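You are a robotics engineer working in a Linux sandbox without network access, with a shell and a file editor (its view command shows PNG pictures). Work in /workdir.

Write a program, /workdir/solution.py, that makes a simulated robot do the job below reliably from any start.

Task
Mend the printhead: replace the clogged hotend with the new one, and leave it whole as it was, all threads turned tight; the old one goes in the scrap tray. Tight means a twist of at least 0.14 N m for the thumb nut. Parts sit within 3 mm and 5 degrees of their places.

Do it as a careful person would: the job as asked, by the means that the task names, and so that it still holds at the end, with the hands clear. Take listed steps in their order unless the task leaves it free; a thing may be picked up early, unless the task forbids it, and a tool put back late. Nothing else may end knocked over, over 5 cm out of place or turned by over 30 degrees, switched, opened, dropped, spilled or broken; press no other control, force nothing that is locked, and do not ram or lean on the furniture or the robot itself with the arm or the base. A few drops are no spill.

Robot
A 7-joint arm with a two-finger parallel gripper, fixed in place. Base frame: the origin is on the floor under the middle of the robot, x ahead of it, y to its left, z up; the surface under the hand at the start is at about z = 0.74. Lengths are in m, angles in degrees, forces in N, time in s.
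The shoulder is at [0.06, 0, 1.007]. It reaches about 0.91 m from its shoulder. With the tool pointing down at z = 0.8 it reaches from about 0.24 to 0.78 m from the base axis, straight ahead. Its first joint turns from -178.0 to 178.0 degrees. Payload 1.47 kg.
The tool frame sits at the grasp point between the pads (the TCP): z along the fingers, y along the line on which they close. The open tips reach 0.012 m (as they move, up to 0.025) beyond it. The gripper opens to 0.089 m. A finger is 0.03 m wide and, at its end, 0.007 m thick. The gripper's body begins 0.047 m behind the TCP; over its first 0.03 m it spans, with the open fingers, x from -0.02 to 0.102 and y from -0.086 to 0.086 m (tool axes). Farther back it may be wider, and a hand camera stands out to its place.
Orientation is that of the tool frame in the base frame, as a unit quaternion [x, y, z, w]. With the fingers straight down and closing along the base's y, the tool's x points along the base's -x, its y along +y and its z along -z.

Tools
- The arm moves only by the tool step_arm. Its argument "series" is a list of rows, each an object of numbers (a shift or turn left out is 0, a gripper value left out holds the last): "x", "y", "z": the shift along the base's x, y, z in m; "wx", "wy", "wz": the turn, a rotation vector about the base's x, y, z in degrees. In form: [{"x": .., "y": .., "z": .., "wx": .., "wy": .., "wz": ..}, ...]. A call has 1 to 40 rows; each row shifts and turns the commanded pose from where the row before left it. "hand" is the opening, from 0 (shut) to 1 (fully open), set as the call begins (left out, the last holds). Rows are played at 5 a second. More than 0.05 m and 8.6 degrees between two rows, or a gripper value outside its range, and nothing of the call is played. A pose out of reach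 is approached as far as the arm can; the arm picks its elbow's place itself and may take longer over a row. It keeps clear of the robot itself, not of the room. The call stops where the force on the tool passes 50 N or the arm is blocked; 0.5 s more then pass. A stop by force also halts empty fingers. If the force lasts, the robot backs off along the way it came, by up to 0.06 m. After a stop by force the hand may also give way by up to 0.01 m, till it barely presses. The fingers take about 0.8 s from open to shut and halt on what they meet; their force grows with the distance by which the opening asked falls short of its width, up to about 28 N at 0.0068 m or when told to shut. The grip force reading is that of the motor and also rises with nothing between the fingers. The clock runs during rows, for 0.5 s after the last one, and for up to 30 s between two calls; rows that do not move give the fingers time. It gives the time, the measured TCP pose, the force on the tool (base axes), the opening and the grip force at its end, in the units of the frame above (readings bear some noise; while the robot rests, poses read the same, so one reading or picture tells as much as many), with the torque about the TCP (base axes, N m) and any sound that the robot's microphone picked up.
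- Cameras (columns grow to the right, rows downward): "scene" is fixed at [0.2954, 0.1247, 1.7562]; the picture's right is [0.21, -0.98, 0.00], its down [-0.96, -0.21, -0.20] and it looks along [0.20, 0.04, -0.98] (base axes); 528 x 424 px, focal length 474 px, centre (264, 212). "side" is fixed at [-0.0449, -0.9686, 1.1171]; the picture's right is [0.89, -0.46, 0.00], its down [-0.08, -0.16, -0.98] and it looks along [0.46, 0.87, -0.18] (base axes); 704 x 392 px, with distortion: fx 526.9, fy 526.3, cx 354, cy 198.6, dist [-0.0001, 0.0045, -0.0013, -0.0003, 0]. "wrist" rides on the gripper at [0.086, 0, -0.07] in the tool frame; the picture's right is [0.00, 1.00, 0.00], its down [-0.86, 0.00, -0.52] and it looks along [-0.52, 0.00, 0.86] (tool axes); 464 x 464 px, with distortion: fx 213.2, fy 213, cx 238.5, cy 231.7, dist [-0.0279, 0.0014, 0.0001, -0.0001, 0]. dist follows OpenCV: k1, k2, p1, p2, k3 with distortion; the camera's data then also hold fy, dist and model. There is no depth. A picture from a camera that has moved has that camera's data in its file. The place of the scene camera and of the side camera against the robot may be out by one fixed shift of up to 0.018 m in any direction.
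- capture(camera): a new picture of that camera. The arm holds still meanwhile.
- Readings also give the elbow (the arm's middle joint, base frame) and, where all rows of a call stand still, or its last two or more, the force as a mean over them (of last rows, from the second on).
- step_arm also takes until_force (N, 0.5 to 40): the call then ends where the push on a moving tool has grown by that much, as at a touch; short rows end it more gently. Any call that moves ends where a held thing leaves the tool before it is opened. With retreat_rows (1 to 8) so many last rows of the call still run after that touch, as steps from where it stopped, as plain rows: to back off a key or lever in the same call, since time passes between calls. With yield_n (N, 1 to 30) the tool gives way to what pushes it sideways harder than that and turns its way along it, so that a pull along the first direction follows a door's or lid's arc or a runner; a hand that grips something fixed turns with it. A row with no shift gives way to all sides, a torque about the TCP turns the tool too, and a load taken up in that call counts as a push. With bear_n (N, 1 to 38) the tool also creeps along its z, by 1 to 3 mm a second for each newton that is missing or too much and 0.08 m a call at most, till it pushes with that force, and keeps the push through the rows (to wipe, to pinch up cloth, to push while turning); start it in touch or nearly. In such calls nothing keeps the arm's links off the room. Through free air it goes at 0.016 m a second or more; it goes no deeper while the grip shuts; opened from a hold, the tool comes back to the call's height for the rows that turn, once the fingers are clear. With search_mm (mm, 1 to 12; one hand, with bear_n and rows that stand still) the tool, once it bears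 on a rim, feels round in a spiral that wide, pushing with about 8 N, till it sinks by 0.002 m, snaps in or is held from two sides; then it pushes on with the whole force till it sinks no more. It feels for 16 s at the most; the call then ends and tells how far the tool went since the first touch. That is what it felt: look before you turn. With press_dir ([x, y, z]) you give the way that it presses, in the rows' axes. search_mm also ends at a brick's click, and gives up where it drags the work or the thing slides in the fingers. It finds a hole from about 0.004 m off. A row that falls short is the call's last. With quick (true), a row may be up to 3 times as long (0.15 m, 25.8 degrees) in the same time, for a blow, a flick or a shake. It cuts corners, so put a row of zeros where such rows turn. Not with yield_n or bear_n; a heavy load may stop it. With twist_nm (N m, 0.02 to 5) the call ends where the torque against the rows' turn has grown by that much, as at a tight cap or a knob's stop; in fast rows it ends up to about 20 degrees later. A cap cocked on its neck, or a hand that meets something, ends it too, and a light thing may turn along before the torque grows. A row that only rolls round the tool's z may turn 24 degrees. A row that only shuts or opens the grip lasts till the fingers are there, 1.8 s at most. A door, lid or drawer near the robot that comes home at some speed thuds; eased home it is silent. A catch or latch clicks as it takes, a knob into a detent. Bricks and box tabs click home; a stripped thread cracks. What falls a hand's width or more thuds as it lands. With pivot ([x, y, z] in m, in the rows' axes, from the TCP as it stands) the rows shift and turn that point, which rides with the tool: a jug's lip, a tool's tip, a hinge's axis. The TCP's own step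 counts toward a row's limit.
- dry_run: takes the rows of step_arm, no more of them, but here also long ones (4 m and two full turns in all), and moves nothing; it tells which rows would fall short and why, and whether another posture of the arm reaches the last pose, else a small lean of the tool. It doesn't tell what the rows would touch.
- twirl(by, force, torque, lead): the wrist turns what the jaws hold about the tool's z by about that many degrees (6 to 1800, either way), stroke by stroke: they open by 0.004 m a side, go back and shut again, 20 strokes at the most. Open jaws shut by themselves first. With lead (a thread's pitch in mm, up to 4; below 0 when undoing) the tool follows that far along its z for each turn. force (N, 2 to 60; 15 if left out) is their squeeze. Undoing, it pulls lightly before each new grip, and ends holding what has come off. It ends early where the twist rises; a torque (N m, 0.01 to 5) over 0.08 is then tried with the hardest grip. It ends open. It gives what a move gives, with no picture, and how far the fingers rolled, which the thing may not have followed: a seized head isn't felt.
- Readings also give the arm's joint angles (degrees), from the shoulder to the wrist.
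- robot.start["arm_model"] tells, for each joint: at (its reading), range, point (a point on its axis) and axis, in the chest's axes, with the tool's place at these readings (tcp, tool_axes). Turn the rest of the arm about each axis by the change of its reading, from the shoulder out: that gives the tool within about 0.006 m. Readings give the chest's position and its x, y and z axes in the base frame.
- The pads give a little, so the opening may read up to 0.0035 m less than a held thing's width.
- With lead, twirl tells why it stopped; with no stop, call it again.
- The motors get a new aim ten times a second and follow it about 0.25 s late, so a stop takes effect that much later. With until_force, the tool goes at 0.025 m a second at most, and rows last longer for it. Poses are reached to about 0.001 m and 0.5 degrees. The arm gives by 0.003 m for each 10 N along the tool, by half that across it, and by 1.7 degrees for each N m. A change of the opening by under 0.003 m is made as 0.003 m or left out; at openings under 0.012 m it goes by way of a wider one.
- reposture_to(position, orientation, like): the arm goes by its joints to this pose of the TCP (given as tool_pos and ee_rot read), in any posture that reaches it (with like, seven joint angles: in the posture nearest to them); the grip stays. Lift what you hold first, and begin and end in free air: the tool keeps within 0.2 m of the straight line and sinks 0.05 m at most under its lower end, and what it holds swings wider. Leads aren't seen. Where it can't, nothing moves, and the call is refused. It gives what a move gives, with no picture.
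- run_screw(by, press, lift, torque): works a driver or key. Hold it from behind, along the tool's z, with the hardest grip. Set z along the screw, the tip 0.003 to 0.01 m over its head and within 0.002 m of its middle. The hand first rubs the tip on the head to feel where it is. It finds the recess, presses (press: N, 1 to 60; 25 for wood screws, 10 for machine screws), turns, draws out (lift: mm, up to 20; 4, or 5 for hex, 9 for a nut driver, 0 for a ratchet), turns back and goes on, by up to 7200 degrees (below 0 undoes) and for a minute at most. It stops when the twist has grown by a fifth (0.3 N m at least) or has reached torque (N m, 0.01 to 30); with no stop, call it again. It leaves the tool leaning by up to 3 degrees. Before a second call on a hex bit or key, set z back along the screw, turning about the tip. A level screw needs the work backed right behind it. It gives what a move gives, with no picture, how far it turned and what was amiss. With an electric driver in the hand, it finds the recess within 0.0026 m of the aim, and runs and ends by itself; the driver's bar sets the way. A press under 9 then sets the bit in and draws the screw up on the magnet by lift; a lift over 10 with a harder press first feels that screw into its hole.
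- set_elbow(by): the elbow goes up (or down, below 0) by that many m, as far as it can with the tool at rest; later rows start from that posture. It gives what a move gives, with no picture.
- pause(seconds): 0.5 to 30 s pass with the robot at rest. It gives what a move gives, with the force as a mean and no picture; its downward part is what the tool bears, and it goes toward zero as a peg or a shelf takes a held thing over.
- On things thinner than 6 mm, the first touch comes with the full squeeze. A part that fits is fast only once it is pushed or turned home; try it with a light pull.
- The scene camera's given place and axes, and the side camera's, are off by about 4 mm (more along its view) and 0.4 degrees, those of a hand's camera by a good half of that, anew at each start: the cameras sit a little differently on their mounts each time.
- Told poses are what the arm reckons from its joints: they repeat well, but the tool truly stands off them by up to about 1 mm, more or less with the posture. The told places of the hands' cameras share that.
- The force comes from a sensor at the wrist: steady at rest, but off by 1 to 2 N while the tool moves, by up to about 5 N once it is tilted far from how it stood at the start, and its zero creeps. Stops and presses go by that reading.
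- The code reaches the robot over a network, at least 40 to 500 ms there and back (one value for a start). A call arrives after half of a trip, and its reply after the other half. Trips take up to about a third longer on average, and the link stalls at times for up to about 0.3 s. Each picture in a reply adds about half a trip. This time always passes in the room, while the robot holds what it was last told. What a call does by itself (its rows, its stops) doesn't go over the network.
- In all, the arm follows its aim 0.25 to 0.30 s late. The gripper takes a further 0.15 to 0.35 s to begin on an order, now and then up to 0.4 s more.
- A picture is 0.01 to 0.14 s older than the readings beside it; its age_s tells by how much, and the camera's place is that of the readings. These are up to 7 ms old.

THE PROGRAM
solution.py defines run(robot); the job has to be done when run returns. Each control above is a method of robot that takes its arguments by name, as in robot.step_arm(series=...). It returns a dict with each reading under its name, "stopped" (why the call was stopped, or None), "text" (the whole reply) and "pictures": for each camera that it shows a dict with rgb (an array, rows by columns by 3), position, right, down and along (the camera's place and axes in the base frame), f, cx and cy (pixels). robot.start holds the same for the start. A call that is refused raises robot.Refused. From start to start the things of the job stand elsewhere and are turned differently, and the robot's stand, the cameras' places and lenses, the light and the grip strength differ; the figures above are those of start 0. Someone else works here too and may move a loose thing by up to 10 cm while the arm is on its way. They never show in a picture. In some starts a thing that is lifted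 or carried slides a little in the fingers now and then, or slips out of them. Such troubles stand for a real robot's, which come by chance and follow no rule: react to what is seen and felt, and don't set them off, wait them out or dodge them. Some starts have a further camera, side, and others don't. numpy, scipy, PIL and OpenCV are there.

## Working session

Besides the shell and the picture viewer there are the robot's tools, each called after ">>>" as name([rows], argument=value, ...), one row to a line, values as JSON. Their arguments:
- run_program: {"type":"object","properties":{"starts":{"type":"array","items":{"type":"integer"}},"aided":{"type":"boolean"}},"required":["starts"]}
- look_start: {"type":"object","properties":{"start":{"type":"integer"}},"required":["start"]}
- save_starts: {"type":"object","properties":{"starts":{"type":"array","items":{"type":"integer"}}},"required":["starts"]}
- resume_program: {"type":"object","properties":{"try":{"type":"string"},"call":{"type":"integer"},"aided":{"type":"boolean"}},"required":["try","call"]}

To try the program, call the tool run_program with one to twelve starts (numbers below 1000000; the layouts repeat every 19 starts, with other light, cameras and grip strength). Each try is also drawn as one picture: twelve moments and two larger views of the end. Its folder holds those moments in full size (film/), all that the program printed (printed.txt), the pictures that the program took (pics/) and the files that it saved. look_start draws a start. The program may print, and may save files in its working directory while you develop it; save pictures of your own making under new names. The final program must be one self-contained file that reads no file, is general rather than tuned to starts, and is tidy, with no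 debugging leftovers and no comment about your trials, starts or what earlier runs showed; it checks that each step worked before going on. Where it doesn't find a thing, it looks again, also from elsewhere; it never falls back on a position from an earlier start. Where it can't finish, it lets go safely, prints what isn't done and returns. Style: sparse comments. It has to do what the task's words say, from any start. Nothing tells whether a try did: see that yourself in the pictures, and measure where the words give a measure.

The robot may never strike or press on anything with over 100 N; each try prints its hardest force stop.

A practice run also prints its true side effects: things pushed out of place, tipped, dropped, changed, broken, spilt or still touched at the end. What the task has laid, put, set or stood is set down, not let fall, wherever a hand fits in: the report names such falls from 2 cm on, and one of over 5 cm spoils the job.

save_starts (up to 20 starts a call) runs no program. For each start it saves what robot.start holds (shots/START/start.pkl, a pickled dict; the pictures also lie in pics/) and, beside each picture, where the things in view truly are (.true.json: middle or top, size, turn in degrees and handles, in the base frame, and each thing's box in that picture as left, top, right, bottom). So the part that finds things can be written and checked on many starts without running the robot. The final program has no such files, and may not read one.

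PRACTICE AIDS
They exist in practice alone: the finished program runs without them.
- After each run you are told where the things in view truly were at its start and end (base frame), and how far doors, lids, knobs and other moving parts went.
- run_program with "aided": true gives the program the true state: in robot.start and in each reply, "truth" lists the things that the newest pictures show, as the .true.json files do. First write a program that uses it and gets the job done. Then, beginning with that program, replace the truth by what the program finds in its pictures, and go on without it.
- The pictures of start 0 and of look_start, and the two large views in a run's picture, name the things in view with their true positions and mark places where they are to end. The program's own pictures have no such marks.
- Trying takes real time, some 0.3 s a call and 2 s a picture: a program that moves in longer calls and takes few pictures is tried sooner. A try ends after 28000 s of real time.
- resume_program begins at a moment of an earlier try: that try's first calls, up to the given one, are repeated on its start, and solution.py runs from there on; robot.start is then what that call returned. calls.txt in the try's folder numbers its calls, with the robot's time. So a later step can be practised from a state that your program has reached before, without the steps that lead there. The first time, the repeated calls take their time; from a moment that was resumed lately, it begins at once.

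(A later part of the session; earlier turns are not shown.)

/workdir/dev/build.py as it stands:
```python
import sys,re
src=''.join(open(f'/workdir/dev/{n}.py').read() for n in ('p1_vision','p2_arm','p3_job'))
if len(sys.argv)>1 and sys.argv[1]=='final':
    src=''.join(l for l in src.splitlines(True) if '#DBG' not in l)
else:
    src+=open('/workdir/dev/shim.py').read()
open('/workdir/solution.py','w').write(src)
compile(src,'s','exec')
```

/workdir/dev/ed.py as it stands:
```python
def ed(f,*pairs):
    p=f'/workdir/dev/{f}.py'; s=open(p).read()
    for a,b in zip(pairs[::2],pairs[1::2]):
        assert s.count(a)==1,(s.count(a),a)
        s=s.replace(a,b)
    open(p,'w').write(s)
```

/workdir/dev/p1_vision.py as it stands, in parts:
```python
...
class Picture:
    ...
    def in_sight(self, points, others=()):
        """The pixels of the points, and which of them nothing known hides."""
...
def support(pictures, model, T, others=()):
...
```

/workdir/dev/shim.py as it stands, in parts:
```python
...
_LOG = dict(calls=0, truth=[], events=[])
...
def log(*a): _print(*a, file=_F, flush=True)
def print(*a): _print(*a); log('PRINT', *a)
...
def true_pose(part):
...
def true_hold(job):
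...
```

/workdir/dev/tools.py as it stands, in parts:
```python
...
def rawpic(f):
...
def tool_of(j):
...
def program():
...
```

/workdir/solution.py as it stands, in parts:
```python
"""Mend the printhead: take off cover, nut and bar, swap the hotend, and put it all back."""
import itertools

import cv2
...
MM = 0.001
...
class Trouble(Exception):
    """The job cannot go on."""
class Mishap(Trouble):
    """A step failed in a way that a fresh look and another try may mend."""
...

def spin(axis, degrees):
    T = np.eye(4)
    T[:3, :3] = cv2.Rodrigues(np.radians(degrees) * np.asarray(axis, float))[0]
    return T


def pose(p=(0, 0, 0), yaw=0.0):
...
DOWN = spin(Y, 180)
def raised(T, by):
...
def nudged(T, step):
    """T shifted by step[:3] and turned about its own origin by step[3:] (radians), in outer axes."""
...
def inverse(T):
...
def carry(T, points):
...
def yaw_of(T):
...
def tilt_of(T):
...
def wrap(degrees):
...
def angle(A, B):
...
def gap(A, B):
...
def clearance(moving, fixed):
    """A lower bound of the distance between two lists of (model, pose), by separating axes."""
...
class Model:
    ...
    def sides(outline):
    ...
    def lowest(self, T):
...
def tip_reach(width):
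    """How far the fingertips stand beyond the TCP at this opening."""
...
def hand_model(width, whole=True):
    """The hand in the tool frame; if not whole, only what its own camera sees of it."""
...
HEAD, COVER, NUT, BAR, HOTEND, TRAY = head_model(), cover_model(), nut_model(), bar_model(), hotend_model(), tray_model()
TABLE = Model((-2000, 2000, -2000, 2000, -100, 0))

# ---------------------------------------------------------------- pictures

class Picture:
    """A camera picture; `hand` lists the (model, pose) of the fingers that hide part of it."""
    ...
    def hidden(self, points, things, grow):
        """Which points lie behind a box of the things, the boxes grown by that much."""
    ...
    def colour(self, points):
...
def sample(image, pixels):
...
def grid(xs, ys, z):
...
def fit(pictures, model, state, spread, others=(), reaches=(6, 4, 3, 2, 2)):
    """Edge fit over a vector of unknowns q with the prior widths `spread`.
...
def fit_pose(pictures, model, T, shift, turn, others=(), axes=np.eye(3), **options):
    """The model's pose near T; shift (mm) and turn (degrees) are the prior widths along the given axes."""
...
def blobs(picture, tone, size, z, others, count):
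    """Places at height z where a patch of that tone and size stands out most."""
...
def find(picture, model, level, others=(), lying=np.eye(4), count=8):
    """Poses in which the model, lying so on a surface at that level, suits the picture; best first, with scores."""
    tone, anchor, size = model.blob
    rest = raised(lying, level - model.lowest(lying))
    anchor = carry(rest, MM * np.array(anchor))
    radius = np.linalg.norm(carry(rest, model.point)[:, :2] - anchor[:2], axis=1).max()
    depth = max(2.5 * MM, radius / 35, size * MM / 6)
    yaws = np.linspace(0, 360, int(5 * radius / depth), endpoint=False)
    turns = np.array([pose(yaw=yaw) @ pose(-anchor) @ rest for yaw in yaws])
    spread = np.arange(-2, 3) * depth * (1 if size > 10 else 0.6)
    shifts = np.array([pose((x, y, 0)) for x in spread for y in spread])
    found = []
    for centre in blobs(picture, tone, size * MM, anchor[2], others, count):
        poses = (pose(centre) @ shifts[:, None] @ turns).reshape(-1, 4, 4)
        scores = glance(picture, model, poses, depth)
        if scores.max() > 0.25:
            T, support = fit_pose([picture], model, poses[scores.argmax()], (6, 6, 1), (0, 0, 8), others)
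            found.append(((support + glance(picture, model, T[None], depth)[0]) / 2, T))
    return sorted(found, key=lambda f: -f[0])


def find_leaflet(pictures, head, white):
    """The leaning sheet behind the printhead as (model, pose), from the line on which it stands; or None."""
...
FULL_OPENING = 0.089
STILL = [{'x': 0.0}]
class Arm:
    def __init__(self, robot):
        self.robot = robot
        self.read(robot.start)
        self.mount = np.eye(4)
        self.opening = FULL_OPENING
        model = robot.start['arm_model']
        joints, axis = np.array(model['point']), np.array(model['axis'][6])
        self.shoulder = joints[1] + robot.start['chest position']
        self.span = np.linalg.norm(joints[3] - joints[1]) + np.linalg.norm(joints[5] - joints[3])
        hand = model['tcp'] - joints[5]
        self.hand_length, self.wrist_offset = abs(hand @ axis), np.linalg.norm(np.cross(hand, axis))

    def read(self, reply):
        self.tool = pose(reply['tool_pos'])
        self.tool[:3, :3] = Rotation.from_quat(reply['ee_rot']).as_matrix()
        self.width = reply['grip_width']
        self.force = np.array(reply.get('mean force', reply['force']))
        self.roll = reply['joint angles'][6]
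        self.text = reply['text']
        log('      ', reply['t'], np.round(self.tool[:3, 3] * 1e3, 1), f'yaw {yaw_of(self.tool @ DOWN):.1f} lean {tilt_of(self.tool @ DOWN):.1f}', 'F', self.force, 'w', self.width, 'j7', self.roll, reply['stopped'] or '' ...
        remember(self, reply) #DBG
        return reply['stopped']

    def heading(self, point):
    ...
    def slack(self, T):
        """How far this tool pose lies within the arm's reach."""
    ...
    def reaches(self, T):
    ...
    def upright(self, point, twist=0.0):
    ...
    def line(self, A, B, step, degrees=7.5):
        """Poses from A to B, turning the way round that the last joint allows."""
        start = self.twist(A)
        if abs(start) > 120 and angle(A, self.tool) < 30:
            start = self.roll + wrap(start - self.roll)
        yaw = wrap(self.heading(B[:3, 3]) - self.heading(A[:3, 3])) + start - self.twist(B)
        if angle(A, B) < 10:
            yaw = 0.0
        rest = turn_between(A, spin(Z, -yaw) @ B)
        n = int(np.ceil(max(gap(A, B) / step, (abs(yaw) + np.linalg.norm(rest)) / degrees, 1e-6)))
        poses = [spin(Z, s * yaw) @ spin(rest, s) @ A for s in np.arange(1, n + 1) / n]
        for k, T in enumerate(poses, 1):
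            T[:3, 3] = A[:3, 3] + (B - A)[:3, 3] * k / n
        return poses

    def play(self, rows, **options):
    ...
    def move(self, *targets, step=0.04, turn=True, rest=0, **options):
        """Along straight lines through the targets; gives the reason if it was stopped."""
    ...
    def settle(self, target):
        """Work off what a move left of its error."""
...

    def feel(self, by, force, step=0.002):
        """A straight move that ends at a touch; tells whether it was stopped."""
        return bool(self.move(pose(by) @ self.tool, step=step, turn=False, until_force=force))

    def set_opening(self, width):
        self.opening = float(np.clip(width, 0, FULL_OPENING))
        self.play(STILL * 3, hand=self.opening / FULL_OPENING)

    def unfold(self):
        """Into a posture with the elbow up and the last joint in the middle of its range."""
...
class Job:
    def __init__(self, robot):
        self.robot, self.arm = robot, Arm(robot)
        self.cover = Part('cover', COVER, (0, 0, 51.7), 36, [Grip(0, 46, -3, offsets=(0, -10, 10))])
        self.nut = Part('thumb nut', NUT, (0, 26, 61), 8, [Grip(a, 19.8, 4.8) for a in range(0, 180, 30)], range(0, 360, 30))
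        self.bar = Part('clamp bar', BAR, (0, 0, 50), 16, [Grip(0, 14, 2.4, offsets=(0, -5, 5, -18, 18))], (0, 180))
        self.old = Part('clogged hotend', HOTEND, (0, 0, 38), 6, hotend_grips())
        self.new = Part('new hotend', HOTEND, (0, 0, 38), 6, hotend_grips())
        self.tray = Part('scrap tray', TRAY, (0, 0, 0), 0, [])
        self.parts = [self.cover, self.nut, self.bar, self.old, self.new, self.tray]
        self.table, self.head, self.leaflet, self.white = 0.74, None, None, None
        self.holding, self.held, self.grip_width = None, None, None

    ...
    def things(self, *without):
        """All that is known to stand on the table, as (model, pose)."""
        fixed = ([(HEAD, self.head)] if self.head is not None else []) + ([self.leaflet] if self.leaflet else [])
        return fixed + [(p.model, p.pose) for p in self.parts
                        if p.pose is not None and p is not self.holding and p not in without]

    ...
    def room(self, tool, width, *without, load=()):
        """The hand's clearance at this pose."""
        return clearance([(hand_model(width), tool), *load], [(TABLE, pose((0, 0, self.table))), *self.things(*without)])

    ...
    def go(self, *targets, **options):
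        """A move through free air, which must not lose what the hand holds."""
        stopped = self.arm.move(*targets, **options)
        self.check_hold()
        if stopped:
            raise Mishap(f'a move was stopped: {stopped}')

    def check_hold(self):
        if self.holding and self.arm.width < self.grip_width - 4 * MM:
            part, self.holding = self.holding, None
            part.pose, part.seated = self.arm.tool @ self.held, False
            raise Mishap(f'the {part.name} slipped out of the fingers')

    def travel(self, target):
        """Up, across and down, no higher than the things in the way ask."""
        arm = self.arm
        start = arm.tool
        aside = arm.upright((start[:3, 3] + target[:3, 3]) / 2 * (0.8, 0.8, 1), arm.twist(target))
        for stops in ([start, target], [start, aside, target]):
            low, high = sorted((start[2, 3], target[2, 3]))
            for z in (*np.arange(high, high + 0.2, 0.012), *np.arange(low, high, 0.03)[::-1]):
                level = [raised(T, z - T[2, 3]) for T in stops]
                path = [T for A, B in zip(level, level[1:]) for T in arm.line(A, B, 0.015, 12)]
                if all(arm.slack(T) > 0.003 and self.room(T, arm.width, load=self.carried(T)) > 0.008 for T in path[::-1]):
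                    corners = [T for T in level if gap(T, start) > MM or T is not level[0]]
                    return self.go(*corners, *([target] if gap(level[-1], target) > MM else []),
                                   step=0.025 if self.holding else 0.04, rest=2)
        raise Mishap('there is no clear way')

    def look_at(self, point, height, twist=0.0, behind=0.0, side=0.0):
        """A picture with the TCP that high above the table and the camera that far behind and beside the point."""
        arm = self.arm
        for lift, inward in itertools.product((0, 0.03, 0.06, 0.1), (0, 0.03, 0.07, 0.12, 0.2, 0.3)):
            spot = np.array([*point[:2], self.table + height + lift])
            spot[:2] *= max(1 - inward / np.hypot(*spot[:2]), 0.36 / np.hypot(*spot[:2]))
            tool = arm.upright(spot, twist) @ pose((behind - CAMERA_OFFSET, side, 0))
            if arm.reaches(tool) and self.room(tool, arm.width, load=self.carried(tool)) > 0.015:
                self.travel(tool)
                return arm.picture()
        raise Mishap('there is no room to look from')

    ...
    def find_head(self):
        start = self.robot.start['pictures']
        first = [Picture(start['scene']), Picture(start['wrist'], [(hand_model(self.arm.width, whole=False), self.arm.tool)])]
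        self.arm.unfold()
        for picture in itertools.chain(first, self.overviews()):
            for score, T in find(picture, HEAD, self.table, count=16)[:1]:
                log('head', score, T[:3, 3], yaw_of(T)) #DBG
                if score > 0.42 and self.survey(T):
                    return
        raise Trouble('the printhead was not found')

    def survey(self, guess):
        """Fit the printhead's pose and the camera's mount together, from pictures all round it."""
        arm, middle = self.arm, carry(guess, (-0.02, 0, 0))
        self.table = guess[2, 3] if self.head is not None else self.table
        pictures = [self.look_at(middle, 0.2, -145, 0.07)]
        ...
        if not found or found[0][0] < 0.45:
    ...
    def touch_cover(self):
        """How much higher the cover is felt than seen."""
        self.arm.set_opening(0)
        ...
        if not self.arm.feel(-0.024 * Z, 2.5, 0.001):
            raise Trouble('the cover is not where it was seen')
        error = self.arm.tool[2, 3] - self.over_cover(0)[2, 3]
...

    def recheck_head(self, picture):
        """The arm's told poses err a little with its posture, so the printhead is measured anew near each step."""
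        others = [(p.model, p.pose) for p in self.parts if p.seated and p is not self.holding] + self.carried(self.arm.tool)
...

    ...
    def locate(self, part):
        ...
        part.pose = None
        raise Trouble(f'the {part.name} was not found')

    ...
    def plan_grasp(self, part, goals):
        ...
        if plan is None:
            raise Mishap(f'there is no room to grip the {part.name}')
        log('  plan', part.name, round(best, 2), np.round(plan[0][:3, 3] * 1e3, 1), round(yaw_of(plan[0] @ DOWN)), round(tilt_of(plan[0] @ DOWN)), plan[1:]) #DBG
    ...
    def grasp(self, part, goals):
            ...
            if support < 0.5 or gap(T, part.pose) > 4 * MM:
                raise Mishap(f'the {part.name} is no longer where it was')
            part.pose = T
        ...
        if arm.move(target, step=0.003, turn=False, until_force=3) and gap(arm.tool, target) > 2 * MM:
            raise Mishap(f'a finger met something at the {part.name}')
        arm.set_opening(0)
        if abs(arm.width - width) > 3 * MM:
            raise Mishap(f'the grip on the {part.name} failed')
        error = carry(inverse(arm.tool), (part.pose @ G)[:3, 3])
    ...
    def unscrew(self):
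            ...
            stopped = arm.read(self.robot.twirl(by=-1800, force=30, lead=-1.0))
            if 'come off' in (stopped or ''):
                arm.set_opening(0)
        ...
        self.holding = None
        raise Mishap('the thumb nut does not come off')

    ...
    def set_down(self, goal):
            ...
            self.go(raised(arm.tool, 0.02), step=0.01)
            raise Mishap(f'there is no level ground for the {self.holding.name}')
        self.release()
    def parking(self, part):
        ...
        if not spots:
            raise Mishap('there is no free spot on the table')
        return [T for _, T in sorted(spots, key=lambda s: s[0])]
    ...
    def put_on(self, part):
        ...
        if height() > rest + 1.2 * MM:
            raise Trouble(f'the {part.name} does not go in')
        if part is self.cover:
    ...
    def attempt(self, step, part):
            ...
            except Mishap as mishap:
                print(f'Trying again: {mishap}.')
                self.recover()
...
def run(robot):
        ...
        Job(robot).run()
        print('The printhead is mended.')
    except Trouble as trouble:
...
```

```bash
cd /workdir/dev; cat > p3_job.py <<'E'


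# ---------------------------------------------------------------- parts and grips

LEANS = (0, -8, 8, -16, 16, -24, 24, -30, 30, 38, 45, 53, 60)


class Grip:
    """Fingers closing along an axis of a part, their tips at one of the depths beyond `centre` (part frame, mm).

    `fits` marks a grip firm enough to bring the part to its seat."""

    def __init__(self, axis, width, depths, centre=(0, 0, 0), offsets=(0,), cost=0.0, fits=False):
        self.axis, self.width, self.centre = axis, width * MM, MM * np.array(centre)
        self.depths, self.offsets, self.cost, self.fits = depths, offsets, cost, fits

    def choices(self, T):
        """(cost, tool pose, way in) for each way of taking this grip on a part that lies at T."""
        for closing in np.outer((1, -1), T[:3, :3] @ self.axis):
            if abs(closing[2]) > 0.75:
                return
            down = (closing * closing[2] - Z) / np.sqrt(1 - closing[2] ** 2)
            frame = pose(carry(T, self.centre))
            frame[:3, :3] = np.column_stack([np.cross(closing, down), closing, down])
            for lean, depth, offset in itertools.product(LEANS, self.depths, self.offsets):
                cost = self.cost + 8 * abs(closing[2]) + abs(lean) / 10 + abs(offset) / 5 + 0.6 * (self.depths[0] - depth)
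                yield cost, frame @ spin(Y, lean) @ pose((offset * MM, 0, depth * MM - tip_reach(self.width))), down


class Part:
    """`home` is its middle in the printhead's frame; `alike` lists the turns that leave it as it was.

    It may first meet its seat `entry` above home, and has gone in once it is no more than `rest` above (mm)."""

    def __init__(self, name, model, home=(0, 0, 0), entry=0, rest=0, grips=(), alike=(np.eye(4),)):
        self.name, self.model, self.grips, self.alike = name, model, grips, alike
        self.home, self.entry, self.rest = pose(MM * np.array(home)), entry * MM, rest * MM
        self.pose = None
        self.seated = False

    def tilt(self, T):
        return min(tilt_of(T @ turn) for turn in self.alike)


def make_cover():
    offsets = (0, -6, 6, -12, 12)
    return Part('cover', COVER, (0, 0, 51.7), 38, 3.0, [
        Grip(X, 46, (3, 0, -4, -8), offsets=offsets, fits=True),
        Grip(Y, 80, (3, 0, -4, -8), offsets=offsets, cost=2)])


def make_nut():
    turns = [pose(yaw=yaw) for yaw in range(0, 360, 15)]
    across = [Grip(turn[:3, 0], 19.8, (6.5, 4, 2, 0), (0, 0, 2), (0, -5, 5, -9, 9), fits=True) for turn in turns[:12]]
    return Part('thumb nut', NUT, (0, 26, 61), 8, 7.4, [*across, Grip(Z, 14, (6, 3), offsets=(0, -6, 6), cost=2)], turns)


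def make_bar():
    along = (0, -8, 8, -18, 18)
    return Part('clamp bar', BAR, (0, 0, 50), 16, 1.2, [
        Grip(X, 14, (2.4, 0), offsets=along, fits=True),
        Grip(Y, 68, (2.4, 0), offsets=(0, -5, 5, -9, 9), cost=1),
        Grip(Z, 8, (4, 0), offsets=along, cost=2)], [pose(), spin(X, 180), spin(Y, 180), spin(Z, 180)])


def make_hotend(name, alike):
    offsets = (0, -4, 4, -8, 8, -11, 11)
    return Part(name, HOTEND, (0, 0, 38), 6, 3.6, [
        Grip(X, 48.4, (4, 2.5), (11.2, 0, 0), offsets, fits=True),
        Grip(Y, 22, (5, 2), offsets=offsets),
        Grip(Z, 16, (6, 3), offsets=offsets, cost=1),
        Grip(Y, 18, (5, 3), (23, 0, 0), (-10.5, 10.5), cost=-1),
        Grip(Z, 12, (6, 3), (23, 0, 0), (-10.5, 10.5))], alike)


def set_downs(part, held, width):
    """(cost, tool pose) for each way of setting a part held so down on the origin, cheapest first.

    A part that lies the wrong way up is turned by leaning the hand, and may tip the last of the way."""
    axis = held[:3, 2] if abs(held[1, 2]) < 0.7 else held[:3, 0]
    hand, options = hand_model(width), []
    for quarter in range(4):
        flat = wrap(90 * quarter - np.degrees(np.arctan2(axis[0], axis[2])))
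        for tip in (0, -15, 15, -30, 30):
            if -32 < flat + tip < 62:
                tool = DOWN @ spin(Y, flat + tip)
                own, fingers = part.model.lowest(tool @ held), hand.lowest(tool)
                wrong = part.tilt(DOWN @ spin(Y, flat) @ held)
                cost = wrong / 3 + abs(tip) / 5 + abs(flat + tip) / 15 + max(0, own - fingers) / MM / 2
                options.append((cost, pose((*-(tool @ held)[:2, 3], -min(own, fingers))) @ tool))
    return sorted(options, key=first)


# ---------------------------------------------------------------- the bench

HOVER = 0.05
MARGIN = 0.008
CLUTTER = 0.035


class Bench:
    """What stands where, and how the hand gets about and looks at it."""

    def __init__(self, robot):
        self.robot, self.arm = robot, Arm(robot)
        self.cover, self.nut, self.bar, self.tray = make_cover(), make_nut(), make_bar(), Part('scrap tray', TRAY)
        self.new = make_hotend('new hotend', [pose(), spin(X, 180)])
        self.old = make_hotend('clogged hotend', QUARTER_TURNS)
        self.parts = [self.cover, self.nut, self.bar, self.old, self.new, self.tray]
        self.table, self.head, self.leaflet, self.white = 0.74, None, None, None
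        self.holding, self.held, self.grip_width = None, None, None
        self.setbacks = 0

    def things(self, *without):
        """All that is known to stand on the table, as (model, pose)."""
        loose = [(p.model, p.pose) for p in self.parts if p is not self.holding and p not in without]
        return [(model, T) for model, T in [(HEAD, self.head), (LEAFLET, self.leaflet), *loose] if T is not None]

    def carried(self, tool):
        return [(self.holding.model, tool @ self.held)] if self.holding else []

    def room(self, tool, width, *without, load=(), floor=0.0):
        """The hand's clearance at this pose."""
        table = (TABLE, pose((0, 0, self.table + floor)))
        return clearance([(hand_model(width), tool), *load], [table, *self.things(*without)])

    def set_head(self, T):
        self.head = T
        for part in self.parts:
            if part.seated:
                part.pose = T @ part.home

    def whim(self):
        """A little chance in each choice, so that a failed step is not repeated in just the same way."""
        return CHANCE.uniform(0, min(self.setbacks, 3))

    # ---- getting about

    def check_hold(self):
        part, arm = self.holding, self.arm
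        if part is None:
            return
        if 'left the tool' in arm.text or arm.width < self.grip_width - 6 * MM:
            self.holding, part.pose = None, arm.tool @ self.held
            raise Mishap(f'the {part.name} slipped out of the fingers')
        if abs(arm.width - self.grip_width) > 2 * MM:
            self.grip_width = arm.width
            raise Mishap(f'the {part.name} shifted in the fingers')

    def go(self, *targets, **options):
        """A move through free air, which must not lose what the hand holds."""
        stopped = self.arm.move(*targets, **options)
        self.check_hold()
        if stopped:
            raise Mishap(f'a move was stopped: {stopped}')

    def route(self, target):
        """Up, across and down, no higher than the things in the way ask; None if there is no such way."""
        arm = self.arm
        start = arm.tool

        def clear(T):
            load = self.carried(raised(T, -MARGIN))
            return arm.slack(T) > 0.003 and self.room(T, arm.width, load=load, floor=CLUTTER) > MARGIN

        aside = arm.upright((start[:3, 3] + target[:3, 3]) / 2 * (0.8, 0.8, 1), arm.twist(target))
        low, high = sorted((start[2, 3], target[2, 3]))
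        for stops in ([start, target], [start, aside, target]):
            for z in (*np.arange(high, high + 0.2, 0.01), *np.arange(low, high, 0.03)[::-1]):
                level = [raised(T, z - T[2, 3]) for T in stops]
                if all(map(clear, [T for A, B in zip(level, level[1:]) for T in arm.line(A, B, 0.015, 12)][::-1])):
                    return [*level, target]

    def travel(self, target):
        route = self.route(target)
        if route is None:
            raise Mishap('there is no clear way')
        self.go(*route, step=0.025 if self.holding else 0.04, rest=2)

    def picture_from(self, tools):
        """A picture from the first of these tool poses that the hand can get to."""
        for tool in tools:
            roomy = self.arm.reaches(tool) and self.room(tool, self.arm.width, load=self.carried(tool)) > 2 * MARGIN
            if roomy and self.route(tool):
                self.travel(tool)
                return self.arm.picture()
        raise Mishap('there is no room to look from')

    def aim(self, point, height, twist, behind, side=0.0):
        """The tool pose that high above the table with the camera that far behind and beside the point."""
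        spot = np.array([*point[:2], self.table + height])
        return self.arm.upright(spot, twist) @ pose((behind - self.arm.eye[0], side, 0))

    def look_at(self, point, height, twist=0.0, behind=0.07):
        distance = np.hypot(*point[:2])
        return self.picture_from(self.aim(point * max(distance - inward, 0.36) / distance, height + lift, twist, behind)
                                 for lift in (0, 0.03, 0.06, 0.1) for inward in (0, 0.03, 0.07, 0.12, 0.2, 0.3))

    def view(self, point, height, part=None, earlier=()):
        """A picture of the spot from where little hides it, and from another side than the earlier ones."""
        arm, options = self.arm, []
        cloud = (*point[:2], self.table) + MM * grid((-15, 0, 15), (-15, 0, 15), (7, 18, 40)).reshape(-1, 3)
        middle, things, hand = cloud.mean(0), self.things(part), hand_model(arm.width, whole=False)
        for twist, lift, behind, side in itertools.product(range(-150, 151, 50), (0, 0.04, 0.1), (0.1, 0.45, 0.8), (0, -0.45, 0.45)):
            distance = height + lift - arm.eye[2]
            tool = self.aim(point, height + lift, twist, behind * distance, side * distance)
            eye = carry(tool, arm.eye)
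            shown = 1 - hidden(eye, cloud, [*things, (hand, tool), *self.carried(tool)], 0).mean()
            fresh = min([0.8, *(np.linalg.norm(unit(eye - middle) - unit(p.eye - middle)) for p in earlier)])
            cost = 8 * np.linalg.norm(eye - middle) - 5 * shown - 2.5 * fresh + abs(twist - arm.roll) / 300
            options.append((cost + 0.2 * self.whim(), tool))
        return self.picture_from(tool for _, tool in sorted(options, key=first))

    def overviews(self):
        """Pictures of all sides of the printhead and of the whole table, from the fixed camera and the hand's."""
        arm = self.arm
        yield arm.picture('scene')
        middle = 15
        if self.head is not None:
            middle = arm.heading(self.head[:3, 3])
            for x, y in ((-0.02, 0.065), (-0.15, 0), (-0.02, -0.075), (0.09, 0)):
                yield self.view(carry(self.head, (x, y, 0)), 0.16)
        for turn in (0, 35, -35, 70, -70):
            point = carry(pose(arm.shoulder, middle + turn), (0.45, 0, 0))
            yield self.look_at(point, 0.25, 150 if turn < 0 else -150, 0.13)
            yield arm.picture('scene')
            yield self.look_at(point * 1.3, 0.25)

    # ---- finding the printhead

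    def sightings(self, picture, model, faces, others=(), count=8):
        """(merit, pose) for where one picture shows the model lying on the table, best first."""
        height = MM * model.blob[1][2] - model.lowest(pose())
        centres = blobs([picture], model, (0.3, 0), 0.7, [self.table + height], others, count)
        found = [f[1:] for centre in centres for f in find([picture], model, centre, faces, self.table, others)[:1]]
        log('  seen', [(round(s, 2), np.round(T[:3, 3] * 1e3).tolist(), round(yaw_of(T)), round(tilt_of(T))) for s, T in sorted(found, key=first, reverse=True)[:3]]) #DBG
        return sorted(found, key=first, reverse=True)

    def find_head(self):
        start = self.robot.start['pictures']
        fingers = [(hand_model(self.arm.width, whole=False), self.arm.tool)]
        pictures = [] if self.setbacks else [Picture(start['scene']), Picture(start['wrist'], fingers)]
        self.arm.set_opening(FULL_OPENING)
        self.arm.unfold()
        for picture in itertools.chain(pictures, self.overviews()):
            for merit, T in self.sightings(picture, HEAD, FACES[:1], count=16)[:1]:
                if merit > 0.42 and self.survey(T):
                    return True
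        raise Trouble('the printhead was not found')

    def survey(self, guess):
        """Fit the printhead's pose and the camera's mount together, from pictures all round it."""
        arm, middle = self.arm, carry(guess, (-0.02, 0, 0))
        pictures = [self.look_at(middle, 0.2, -145)]
        found = self.sightings(pictures[0], HEAD, FACES[:1], count=16)
        if not found or found[0][0] < 0.45:
            return False
        middle = carry(found[0][1], (-0.02, 0, 0))
        for twist, height, behind in ((-70, 0.13, 0.06), (85, 0.2, 0.07), (0, 0.12, 0.07)):
            pictures.append(self.look_at(middle, height, twist, behind))

        def solve(T, height):
            def state(q):
                return nudged(T, [*q[6:9], 0, 0, q[9]]), nudged(np.eye(4), q[:6])

            spread = [0.003] * 3 + [0.007] * 3 + [0.01, 0.01, height, 0.03]
            return fit(pictures, HEAD, state, spread, [(COVER, T @ self.cover.home)], (8, 6, 6, 4, 3, 2, 2))

        head, mount = solve(found[0][1], 0.005)
        log('survey', np.round(mount[:3, 3] * 1e3, 2), np.round(head[:3, 3] * 1e3, 2), yaw_of(head), support(pictures, HEAD, head, [(COVER, head @ self.cover.home)])) #DBG
        if support(pictures, HEAD, head, [(COVER, head @ self.cover.home)]) < 0.6:
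            return False
        self.white = pictures[-1].colour(carry(head, MM * grid(range(-88, -46, 3), range(-39, -18, 3), 30)))
        self.leaflet = find_leaflet(pictures, head, self.white)
        log('leaflet', self.leaflet is not None and (np.round((inverse(head) @ self.leaflet)[:3, 3] * 1e3), wrap(yaw_of(self.leaflet) - yaw_of(head)))) #DBG
        for part in (self.cover, self.nut, self.bar, self.old):
            part.seated = True
        self.set_head(head)
        head, arm.mount = solve(raised(head, self.touch_cover()), 0)
        self.set_head(head)
        self.table = head[2, 3]
        return True

    def touch_cover(self):
        """How much higher the cover is felt than seen."""
        arm = self.arm
        top = self.cover.pose @ pose((0, 0, COVER.boxes[0, 1, 2] + tip_reach(0)))
        touching = min((top @ pose(yaw=yaw) @ DOWN for yaw in (90, 270)), key=lambda T: abs(arm.twist(T)))
        arm.set_opening(0)
        self.travel(raised(touching, 0.012))
        if not arm.feel(0.024, 2.5, 0.001):
            raise Mishap('the cover is not where it was seen')
        error = (arm.tool - touching)[2, 3]
        log('touch', error) #DBG
        self.go(raised(touching, 0.03))
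        return error

    def recheck_head(self, picture):
        """The arm's told poses err a little with its posture, so the printhead is measured anew near each step."""
        others = [(p.model, p.pose) for p in self.parts if p.seated] + self.carried(self.arm.tool)
        T, borne = fit_pose([picture], HEAD, self.head, (1, 1, 0), (0, 0, 0.2), others, reaches=(4, 3, 2, 2))
        log('  head', np.round((T - self.head)[:3, 3] * 1e3, 2), round(wrap(yaw_of(T) - yaw_of(self.head)), 2), round(borne, 2)) #DBG
        if borne > 0.6 and gap(T, self.head) < 3 * MM:
            self.set_head(T)

    # ---- finding loose things

    def faces(self, part):
        return FACES[:1] if part is self.tray else FACES

    def guesses(self, part):
        """Where the part may be: where it last was, then wherever wider pictures show its like."""
        def near():
            if part.pose is not None:
                yield self.view(part.pose[:3, 3], 0.22, part)

        if part.pose is not None:
            yield part.pose[:3, 3]
        others = [thing for thing in self.things(part) if thing[0] not in (HEAD, TRAY)]
        for picture in itertools.chain(near(), self.overviews()):
            found = self.sightings(picture, part.model, self.faces(part), others)
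            yield from [T[:3, 3] for merit, T in found if merit > 0.55 and np.hypot(*T[:2, 3]) < 0.9][:2]

    def is_it(self, part, pictures, T):
        """The clogged hotend is told from the new one by its scorched, brown block."""
        if part.model is not HOTEND:
            return True
        block = carry(T, MM * grid((21, 23, 25), (-3, 0, 3), (-2, 2)))
        red, _, blue = np.median([np.log(picture.colour(block) / self.white) for picture in pictures], 0)
        log('    tint', part.name, round(red - blue, 2)) #DBG
        return (red - blue > 0.25) == (part is self.old)

    def measure(self, part, pictures, around):
        """The part's pose near that point, or None. Lying flat on the table is likelier than raised or leaning."""
        others, faces, best = self.things(part), self.faces(part), (0, 0, None)
        ways = [(1.0, faces, self.table), (0.9, faces, None), (0.8, (), None)][:1 if part is self.tray else 3]
        for centre in blobs(pictures, part.model, around, 0.07, self.table + np.arange(0.006, 0.075, 0.004), others, 5):
            for weight, *way in ways:
                for evidence, merit, T in find(pictures, part.model, centre, *way, others)[:1]:
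                    log('    way', weight, round(evidence), round(merit, 2), np.round(T[:3, 3] * 1e3, 1), round(yaw_of(T)), round(tilt_of(T))) #DBG
                    if merit > 0.5 and weight * evidence > best[0] and self.is_it(part, pictures, T):
                        best = weight * evidence, merit, T
            if best[1] > 0.7:
                break
        return best[2]

    def locate(self, part):
        """Find the loose part and measure its pose from three sides."""
        log('  locate', part.name) #DBG
        if not self.holding and self.arm.opening < FULL_OPENING:
            self.arm.set_opening(FULL_OPENING)
        height, empty = 0.15 if part is self.tray else 0.09, []
        for guess in self.guesses(part):
            while not any(np.hypot(*(guess - spot)[:2]) < 0.025 for spot in empty):
                pictures = []
                for _ in range(3):
                    pictures.append(self.view(guess, height, part, pictures))
                empty.append(guess)
                T = self.measure(part, pictures, guess)
                true_loc(self, part, T, guess) #DBG
                if T is not None and np.hypot(*(guess - T[:3, 3])[:2]) < 0.035:
                    part.pose = T
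                    return True
                guess = guess if T is None else T[:3, 3]
        raise Mishap(f'the {part.name} was not found')


# ---------------------------------------------------------------- the job

TRIES = 10


class Job(Bench):

    # ---- picking up

    def usable(self, tool, width, part, floor=0.0):
        """Whether the hand reaches this pose, can rise from it, and has room there."""
        arm = self.arm
        within = arm.reaches(tool) and arm.slack(raised(tool, HOVER)) > 0.004
        return within and self.room(tool, width, part, floor=floor) > 0.2 * MM

    def places(self, part):
        return [self.head @ part.home @ turn for turn in part.alike]

    def seat_for(self, part, grip, held):
        """The pose in which a part held so goes onto its seat, or None if it needs another grip."""
        if not grip.fits or abs(held[2, 2]) < 0.9999 or (part is self.nut and abs(held[0, 3]) > 3 * MM):
            return None
        for goal in sorted(self.places(part), key=lambda T: abs(self.arm.twist(T @ inverse(held)))):
            tool = raised(goal, 2.5 * MM) @ inverse(held)
            if tool[2, 2] < 0 and self.usable(tool, grip.width + 6 * MM, part):
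                return goal

    def plan_grasp(self, part, fitting):
        """The best way to take the part as it lies: (grip, tool pose, way in, opening, sideways shift)."""
        choices = [(cost + abs(self.arm.twist(tool)) / 60 + self.whim(), grip, tool, down)
                   for grip in part.grips for cost, tool, down in grip.choices(part.pose)]
        best, plan, things = np.inf, None, self.things(part)
        for cost, grip, tool, down in sorted(choices, key=first):
            if cost >= best:
                break
            held, hand = inverse(tool) @ part.pose, hand_model(grip.width + 2 * MM)
            if hand.lowest(tool) < self.table + 0.8 * MM:
                continue
            onward = min([cost for cost, _ in set_downs(part, held, grip.width)], default=np.inf) + 6 * fitting
            if cost + (0 if fitting and grip.fits and onward < 7 else onward) >= best:
                continue
            if not self.usable(tool, grip.width, part):
                continue
            if part is not self.nut and clearance([(hand, tool)], [(part.model, part.pose)]) < 0:
                continue
            cost += 0 if fitting and self.seat_for(part, grip, held) is not None else onward
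            for spare, shift in ((14, 0), (9, 0), (12, 3), (12, -3), (6, 0)):
                opening = min(grip.width + spare * MM, FULL_OPENING)
                way = [(hand_model(opening), pose(-down * s) @ tool @ pose((0, shift * MM, 0))) for s in (0, 0.02, 0.04)]
                free = clearance(way, things) / MM
                total = cost + (14 - spare) / 4 + abs(shift) / 3 + (0 if part.seated else max(0, 4 - free))
                if free > 0.2 and total < best:
                    best, plan = total, (grip, tool, down, opening, shift * MM)
        if plan is None:
            raise Mishap(f'there is no room to grip the {part.name}')
        log('  plan', part.name, round(best, 2), 'w', plan[0].width, np.round((inverse(plan[1]) @ part.pose)[:3, 3] * 1e3, 1), 'twist', round(self.arm.twist(plan[1])), 'lean', round(np.degrees(np.arcsin(plan[1][2, 0]))), plan[3:]) #DBG
        return plan

    def grasp(self, part, fitting):
        arm = self.arm
        grip, tool, down, opening, shift = self.plan_grasp(part, fitting)
        held = inverse(tool) @ part.pose
        arm.set_opening(FULL_OPENING)
        self.travel(pose(-down * HOVER) @ tool)
        picture = arm.picture()
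        if part.seated:
            self.recheck_head(picture)
        else:
            T, borne = fit_pose([picture], part.model, part.pose, (1.5, 1.5, 0), (0, 0, 1.5), self.things(part))
            log('  hover', np.round((T - part.pose)[:3, 3] * 1e3, 2), round(angle(T, part.pose), 2), round(borne, 2)) #DBG
            if borne < 0.45 - 0.05 * self.setbacks or gap(T, part.pose) > 4 * MM:
                raise Mishap(f'the {part.name} is no longer where it was')
            part.pose = T
        arm.set_opening(opening)
        tool = part.pose @ inverse(held)
        target = tool @ pose((0, shift, 0))
        top = carry(part.pose, part.model.corners())[:, 2].max()
        above = pose(-down * (top + 4 * MM - hand_model(opening).lowest(target))) @ target
        self.go(above, step=0.01)
        arm.settle(above)
        if arm.move(target, step=0.003, turn=False, until_force=3) and gap(arm.tool, target) > 2 * MM:
            raise Mishap(f'a finger met something at the {part.name}')
        arm.set_opening(0)
        part.seated = False
        if abs(arm.width - grip.width) > 3 * MM:
            raise Mishap(f'the grip on the {part.name} failed')
        error = carry(inverse(arm.tool), tool[:3, 3])
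        self.holding, self.held, self.grip_width = part, pose(error * (1, 0, 1)) @ held, arm.width
        return grip

    def unscrew(self):
        arm, nut = self.arm, self.holding
        self.holding = None
        for _ in range(4):
            if 'come off' in arm.twirl(by=-1800, force=30, lead=-1.0):
                arm.set_opening(0)
                self.holding = nut
                return self.check_hold()
        raise Mishap('the thumb nut does not come off')

    def pick_up(self, part, fitting=False):
        """Gives the grip that was used."""
        grip = self.grasp(part, fitting)
        if part is self.nut and tilt_of(part.pose) < 10 and gap(part.pose, self.head @ part.home) < part.entry:
            self.unscrew()
        self.go(raised(self.arm.tool, part.entry + 0.01), step=0.004, turn=False)
        self.recheck_hold(self.arm.picture())
        return grip

    def recheck_hold(self, picture):
        """Follow a part that has slid down in the fingers."""
        model, tool = self.holding.model, self.arm.tool
        fits = [fit_pose([picture], model, raised(tool @ self.held, -slid), (0.7, 0.5, 3), (0, 0, 0), axes=tool[:3, :3])
                for slid in (0, 0.005, 0.01, 0.015)]
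        T, borne = max(fits, key=lambda f: f[1] - 5 * gap(f[0], tool @ self.held))
        slid = (inverse(tool) @ T - self.held)[2, 3]
        log('  hold', self.holding.name, np.round((inverse(tool) @ T - self.held)[:3, 3] * 1e3, 2), round(borne, 2)) #DBG
        true_hold(self) #DBG
        if borne > 0.5 and abs(slid) > 1.8 * MM:
            self.held = pose((0, 0, slid)) @ self.held

    # ---- setting down

    def release(self):
        arm, part = self.arm, self.holding
        part.pose = arm.tool @ self.held
        spare = next((s for s in (14 * MM, 9 * MM) if self.room(arm.tool, self.grip_width + s, floor=-0.01) > 0), 6 * MM)
        self.holding = None
        arm.set_opening(self.grip_width + spare)
        self.go(raised(arm.tool, 0.04), step=0.008, turn=False)

    def plan_release(self, spots):
        """The best tool pose for setting the held part down on one of the (cost, point)."""
        arm, part = self.arm, self.holding
        options = [(cost + extra + abs(twist) / 45 + self.whim(), arm.upright(point, twist) @ DOWN @ tool)
                   for cost, tool in set_downs(part, self.held, self.grip_width)
                   for extra, point in spots for twist in range(-135, 136, 15)]
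        for _, tool in sorted(options, key=first):
            roomy = self.usable(raised(tool, 1.5 * MM), self.grip_width + 10 * MM, part)
            if roomy and clearance(self.carried(raised(tool, 0.006)), self.things()) > 0.004:
                log('  release', round(_, 1), np.round(tool[:3, 3] * 1e3, 1), 'twist', round(arm.twist(tool)), 'lean', round(np.degrees(np.arcsin(tool[2, 0]))), 'tilt', round(tilt_of(tool @ self.held))) #DBG
                return tool
        raise Mishap(f'there is no room to set the {part.name} down')

    def set_down(self, tool):
        arm = self.arm
        level = self.holding.model.lowest(tool @ self.held)
        self.travel(raised(tool, 0.018))
        touched = arm.feel(0.028, 2.5)
        self.check_hold()
        self.recheck_hold(arm.picture())
        if not touched or self.holding.model.lowest(arm.tool @ self.held) > level + 0.007:
            raise Mishap(f'there is no level ground for the {self.holding.name}')
        self.release()

    def parking(self, part):
        """(cost, point) for spots of plain, free table in front of the printhead; best first."""
        picture = self.look_at(carry(self.head, (0, -0.16, 0)), 0.22, behind=0.08)
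        points = carry(self.head, grid(np.arange(-0.3, 0.3, 0.003), np.arange(-0.36, -0.03, 0.003), 0)[:, :, 0])
        pixels, seen = picture.in_sight(points, self.carried(self.arm.tool))
        view = cv2.GaussianBlur(np.log(sample(picture.rgb, pixels) + 12), (0, 0), 1)
        busy = cv2.morphologyEx(view, cv2.MORPH_GRADIENT, np.ones((3, 3))).max(2) > 0.15
        plain = 0.003 * cv2.distanceTransform(np.pad(seen & ~busy, 1).astype(np.uint8), cv2.DIST_L2, 5)[1:-1, 1:-1]
        radius = np.linalg.norm(part.model.corners()[:, :2], axis=1).max()
        spots = []
        for point, margin in zip(points[::5, ::5].reshape(-1, 3), plain[::5, ::5].ravel() - radius):
            if margin > 0 and np.hypot(*point[:2]) > 0.34:
                free = clearance([(part.model, pose(point + 0.01 * Z, yaw_of(self.head)))], self.things(part))
                distance = np.linalg.norm(point - self.head[:3, 3])
                spots.append((50 * (distance + 3 * max(0, 0.045 - free) + 2 * max(0, 0.02 - margin)), point))
        if not spots:
            raise Mishap('there is no free spot on the table')
        return sorted(spots, key=first)[:20]

    def park(self, spots=None):
        self.set_down(self.plan_release(spots or self.parking(self.holding)))

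    # ---- the steps; each tells whether it is done

    def take_off(self, part):
        spots = self.parking(part)
        if not part.seated:
            self.locate(part)
        self.pick_up(part)
        self.park(spots)
        return True

    def in_tray(self, part):
        corners = carry(inverse(self.tray.pose) @ part.pose, part.model.corners())
        return np.all(np.abs(corners) < (0.063, 0.048, 0.03))

    def scrap(self, part):
        if self.setbacks:
            self.locate(self.tray)
        if not part.seated:
            self.locate(part)
            if self.in_tray(part):
                return True
        self.pick_up(part)
        self.travel(raised(self.plan_release([(0, carry(self.tray.pose, 0.004 * Z))]), 0.06))
        T, borne = fit_pose([self.arm.picture()], TRAY, self.tray.pose, (4, 4, 0), (0, 0, 3), self.carried(self.arm.tool))
        log('  tray', np.round((T - self.tray.pose)[:3, 3] * 1e3, 1), borne) #DBG
        if borne < 0.45 or gap(T, self.tray.pose) > 0.008:
            self.locate(self.tray)
        self.set_down(self.plan_release([(0, carry(self.tray.pose, 0.004 * Z))]))
        part.pose, borne = fit_pose([self.arm.picture()], part.model, part.pose, (3, 3, 2), (4, 4, 4), self.things(part))
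        log('  check', part.name, np.round(part.pose[:3, 3] * 1e3, 1), round(borne, 2)) #DBG
        return borne > 0.5 and self.in_tray(part)

    def sits(self, part):
        log('  sits', min((round(angle(part.pose, T), 1), np.round((inverse(self.head) @ part.pose - part.home)[:3, 3] * 1e3, 1).tolist()) for T in self.places(part))) #DBG
        return any(gap(part.pose, T) < 2.2 * MM and angle(part.pose, T) < 6 for T in self.places(part))

    def height(self):
        """How far the held part is above its place."""
        log('  height', round((self.arm.tool @ self.held - self.head @ self.holding.home)[2, 3] * 1e3, 2), np.round((self.arm.tool @ self.held - self.head @ self.holding.home)[:2, 3] * 1e3, 2)) #DBG
        self.check_hold()
        return (self.arm.tool @ self.held - self.head @ self.holding.home)[2, 3]

    def insert(self, goal):
        """Lower the held part onto its seat, feeling for the way in if it rests on a rim."""
        arm, part = self.arm, self.holding
        place = inverse(self.head) @ goal
        self.travel(raised(goal, part.entry + 0.017) @ inverse(self.held))
        picture = arm.picture()
        self.recheck_hold(picture)
        self.recheck_head(picture)
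        above = raised(self.head @ place, part.entry + 0.006) @ inverse(self.held)
        self.go(above, step=0.004)
        arm.settle(above)
        arm.feel(part.entry + 0.01, 3, 0.0015)
        for search in (3, 5, None):
            if self.height() > part.rest:
                self.recheck_hold(arm.picture())
            if self.height() <= part.rest:
                return
            if search:
                arm.play(STILL * 3, bear_n=6, search_mm=search)
        raise Mishap(f'the {part.name} does not go in')

    def tighten(self):
        arm, nut = self.arm, self.holding
        self.holding, nut.pose = None, arm.tool @ self.held
        tight = any('torque asked' in arm.twirl(by=1800, force=20, lead=1.0, torque=0.24) for _ in range(3))
        tight = tight and 'torque asked' in arm.twirl(by=120, force=30, lead=1.0, torque=0.27)
        self.go(raised(arm.tool, 0.04), step=0.008, turn=False)
        nut.pose, borne = fit_pose([arm.picture()], NUT, self.head @ nut.home, (0.7, 0.7, 3), (0, 0, 0), self.things(nut))
        log('  check nut', tight, round(borne, 2)) #DBG
        return tight and self.sits(nut)

    def press(self):
        arm = self.arm
        for force in (24, 32):
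            arm.play(STILL * 8, bear_n=force)
            if 'snap' in arm.text:
                break
        home = 'snap' in arm.text or self.height() < -1.5 * MM
        self.go(raised(arm.tool, 0.006), step=0.003, turn=False)
        return home

    def put_on(self, part):
        self.locate(part)
        if part in (self.new, self.bar) and self.sits(part):
            part.seated = True
            return True
        grip = self.pick_up(part, fitting=part.tilt(part.pose) < 0.5)
        goal = self.seat_for(part, grip, self.held) if part.tilt(part.pose) < 0.5 else None
        if goal is None:
            self.park()
            return False
        self.insert(goal)
        if part is self.nut:
            part.seated = self.tighten()
            return part.seated
        home = part is not self.cover or self.press()
        self.release()
        picture = self.arm.picture()
        part.pose, borne = fit_pose([picture], part.model, goal, (2, 2, 2), (3, 3, 3), self.things(part))
        log('  check', part.name, round(borne, 2)) #DBG
        part.seated = home and borne > 0.5 and self.sits(part)
        return part.seated

    # ---- when a step fails

    def back_off(self):
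        arm = self.arm
        arm.play(STILL * 2)
        if not self.holding:
            arm.set_opening(arm.width + 0.008)
        clear = self.holding.entry + 0.01 if self.holding else 0.04
        if self.room(arm.tool, arm.width, load=self.carried(arm.tool)) < 0.015:
            self.go(raised(arm.tool, clear), step=0.006, turn=False)

    def attempt(self, step, *part):
        self.setbacks, unsettled = 0, False
        for _ in range(TRIES):
            try:
                if unsettled:
                    self.back_off()
                unsettled = False
                if self.holding:
                    self.park()
                log('STEP', step.__name__, [p.name for p in part]) #DBG
                if step(*part):
                    return
            except (Mishap, self.robot.Refused) as mishap:
                print(f'Trying again: {mishap}.')
                self.setbacks, unsettled = self.setbacks + 1, True
        raise Trouble('too many tries failed')

    def let_go(self):
        """Leave nothing in the hand, and the hand clear."""
        arm = self.arm
        with contextlib.suppress(Trouble, self.robot.Refused):
            if self.holding:
                self.park()
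        with contextlib.suppress(Trouble, self.robot.Refused):
            if self.holding:
                arm.feel(arm.tool[2, 3] - self.table, 2.5)
                self.release()
            arm.move(raised(arm.tool, max(0.01, self.table + 0.2 - arm.tool[2, 3])), step=0.02, turn=False)

    def run(self):
        steps = [('find the printhead', self.find_head),
                 ('find the new hotend', self.locate, self.new),
                 ('find the scrap tray', self.locate, self.tray),
                 ('take off the cover', self.take_off, self.cover),
                 ('unscrew the thumb nut', self.take_off, self.nut),
                 ('take off the clamp bar', self.take_off, self.bar),
                 ('put the clogged hotend in the tray', self.scrap, self.old),
                 ('seat the new hotend', self.put_on, self.new),
                 ('put on the clamp bar', self.put_on, self.bar),
                 ('tighten the thumb nut', self.put_on, self.nut),
                 ('press on the cover', self.put_on, self.cover)]
        try:
            while steps:
                self.attempt(*steps[0][1:])
                steps.pop(0)
            print('The printhead is mended.')
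        except Trouble as trouble:
            print(f'Stopped, as {trouble}. Not done: {"; ".join(step[0] for step in steps)}.')
        self.let_go()


def run(robot):
    Job(robot).run()
E
python3 - <<'E'
from ed import ed
ed('p1_vision','import itertools\n','import contextlib\nimport itertools\n',
'''def spin(axis''','''def first(entry):
    return entry[0]


def unit(vector):
    return vector / np.linalg.norm(vector)


def spin(axis''',
"sorted(found, key=lambda f: -f[0])","sorted(found, key=first, reverse=True)")
ed('p2_arm',
'''        model = robot.start['arm_model']
''','''        self.eye = carry(inverse(self.tool), robot.start['pictures']['wrist']['position'])
        model = robot.start['arm_model']
''',
'''        self.force = np.array(reply.get('mean force', reply['force']))
''','',
"'F', self.force,","'F', reply.get('mean force', reply['force']),",
"'j7', self.roll,","'j', [round(j) for j in reply['joint angles']],",
'''        n = int(np.ceil(max(gap(A, B) / step, (abs(yaw) + np.linalg.norm(rest)) / degrees, 1e-6)))
''','''        n = int(np.ceil(max(gap(A, B) / step, (abs(yaw) + np.linalg.norm(rest)) / degrees) - 1e-6))
''',
"np.arange(1, n + 1) / n]","np.linspace(0, 1, n + 1)[1:]]",
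'''    def feel(self, by, force, step=0.002):
        """A straight move that ends at a touch; tells whether it was stopped."""
        return bool(self.move(pose(by) @ self.tool, step=step, turn=False, until_force=force))
''','''    def feel(self, depth, force, step=0.002):
        """Straight down till a touch; tells whether it was stopped."""
        return bool(self.move(raised(self.tool, -depth), step=step, turn=False, until_force=force))

    def twirl(self, **options):
        return self.read(self.robot.twirl(**options)) or ''
''',
'''        self.play(STILL * 3, hand=self.opening / FULL_OPENING)
''','''        if abs(self.opening - self.width) > MM:
            self.play(STILL * 3, hand=self.opening / FULL_OPENING)
''')
s=open('shim.py').read()
s+='''
def true_loc(job, part, T, guess):
    t = true_pose(part)
    _LOG['events'][-1].update(locate=part.name, found=T, guess=guess, table=job.table, white=job.white, head=job.head, leaflet=job.leaflet,
                              poses={p.name: p.pose for p in job.parts if p is not job.holding})
    _pickle.dump(_LOG['events'], open('events.pkl', 'wb'))
    if T is None: log('    LOC none', t and (t['centre'], t['yaw'], t['tilt']))
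    else:
        c = carry(T, (0.0112, 0, 0) if part.model is HOTEND else (0, 0, 0.011) if part.model is TRAY else (0, 0, 0))
        log('    LOC', part.name, np.round(c * 1e3, 1), round(yaw_of(T)), round(tilt_of(T)), 'TRUE', t and (np.round((t['centre'] - c) * 1e3, 1), t['yaw'], t['tilt']))
'''
open('shim.py','w').write(s)
E
cat > lg.sh <<'E'
#!/bin/bash
# lg.sh RUN [all]
d=$(ls -d /workdir/runs/$1 /workdir/runs/$1_* /workdir/runs/*_start$1 2>/dev/null | tail -1); f=$d/log.txt; [ -f $f ] || f=$d/printed.txt
if [ "$2" = all ]; then cat $f; else grep -v "^    play" $f | grep -v "^       .* j \[[-0-9, ]*\]  $"; fi | sed 's/np.float[0-9]*(\([-0-9.e]*\))/\1/g; s/array//g; s/  */ /g; s/\(\.[0-9][0-9][0-9]\)[0-9]*/\1/g; s/\.0,/,/g; s/: the force on the tool changed by as much.*/ TOUCH/; s/; the commanded pose.*//' | cut -c1-220 | awk '/^ picture/{p=$2 $3; next}{ if(p!=""){print "@" p $0; p=""} else print}'
E
python3 build.py; grep -c . ../solution.py
```

```text
1184
```

```bash
cd /workdir/dev; cat > t.py <<'E'
from tools import *
import time
S=program()
class B(S.Bench):
    def __init__(s): s.table=0.74
b=B()
for n in range(19):
    out=[]
    for cam in ('scene','wrist'):
        f=f'/workdir/shots/{n}/pics/000_{cam}.png'; j=rawpic(f)
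        tr={t['name']:t for t in json.load(open(f'/workdir/shots/{n}/pics/000_scene.true.json'))['things']+json.load(open(f'/workdir/shots/{n}/pics/000_wrist.true.json'))['things'] if 'centre' in t}
        p=S.Picture(j,[(S.hand_model(0.089,False),tool_of(j))] if cam=='wrist' else ())
        for name,model,faces,cnt in (('head cover',S.HEAD,S.FACES[:1],16),('new hotend',S.HOTEND,S.FACES,8),('scrap tray',S.TRAY,S.FACES[:1],8)):
            if cam=='wrist' and model is not S.HEAD: continue
            t0=time.time(); F=b.sightings(p,model,faces,count=cnt)
            if name not in tr: continue
            d=[np.linalg.norm(T[:2,3]-tr[name]['centre'][:2]) for m,T in F]
            good=max([m for (m,T),x in zip(F,d) if x<0.035],default=0); bad=max([m for (m,T),x in zip(F,d) if x>=0.035],default=0)
            out.append(f'{cam[0]} {name[:4]} {good:.2f}/{bad:.2f} {time.time()-t0:.0f}s')
    print(n,' | '.join(out),flush=True)
E
timeout 570 python3 t.py
```

```text
0 s head 0.69/0.26 4s | s new  0.90/0.76 6s | s scra 0.46/0.53 3s | w head 0.63/0.26 4s
1 s head 0.84/0.23 4s | s new  0.83/0.69 5s | w head 0.57/0.19 4s
2 s head 0.87/0.27 4s | s new  0.89/0.43 5s | w head 0.71/0.25 4s
3 s head 0.77/0.28 4s | s new  0.90/0.71 6s | w head 0.61/0.27 4s
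4 s head 0.81/0.27 4s | s new  0.71/0.40 5s | w head 0.65/0.25 4s
5 s head 0.78/0.32 4s | s new  0.87/0.52 6s | w head 0.68/0.28 4s
6 s head 0.74/0.25 4s | s new  0.00/0.43 6s | s scra 0.94/0.57 3s | w head 0.21/0.25 4s
7 s head 0.75/0.24 4s | s new  0.91/0.70 6s | s scra 0.58/0.60 3s | w head 0.56/0.26 4s
8 s head 0.78/0.29 4s | s new  0.92/0.73 6s | w head 0.69/0.22 4s
9 s head 0.78/0.20 4s | s new  0.88/0.72 6s | w head 0.73/0.25 4s
10 s head 0.86/0.20 4s | s new  0.87/0.59 6s | s scra 0.81/0.77 3s | w head 0.59/0.33 4s
11 s head 0.76/0.25 4s | s new  0.92/0.67 6s | w head 0.72/0.27 4s
12 s head 0.74/0.26 4s | s new  0.90/0.72 6s | w head 0.60/0.20 4s
13 s head 0.22/0.29 4s | s new  0.48/0.46 6s | w head 0.78/0.31 4s
14 s head 0.83/0.26 4s | s new  0.87/0.52 6s | w head 0.00/0.21 4s
15 s head 0.83/0.38 5s | s new  0.93/0.70 5s | s scra 0.82/0.48 3s | w head 0.85/0.22 4s
16 s head 0.79/0.36 4s | s new  0.86/0.47 6s | w head 0.83/0.31 4s
17 s head 0.72/0.26 4s | s new  0.70/0.69 6s | s scra 0.36/0.63 3s | w head 0.56/0.39 4s
18 s head 0.78/0.26 4s | s new  0.87/0.70 6s | s scra 0.96/0.43 2s | w head 0.38/0.38 3s
```

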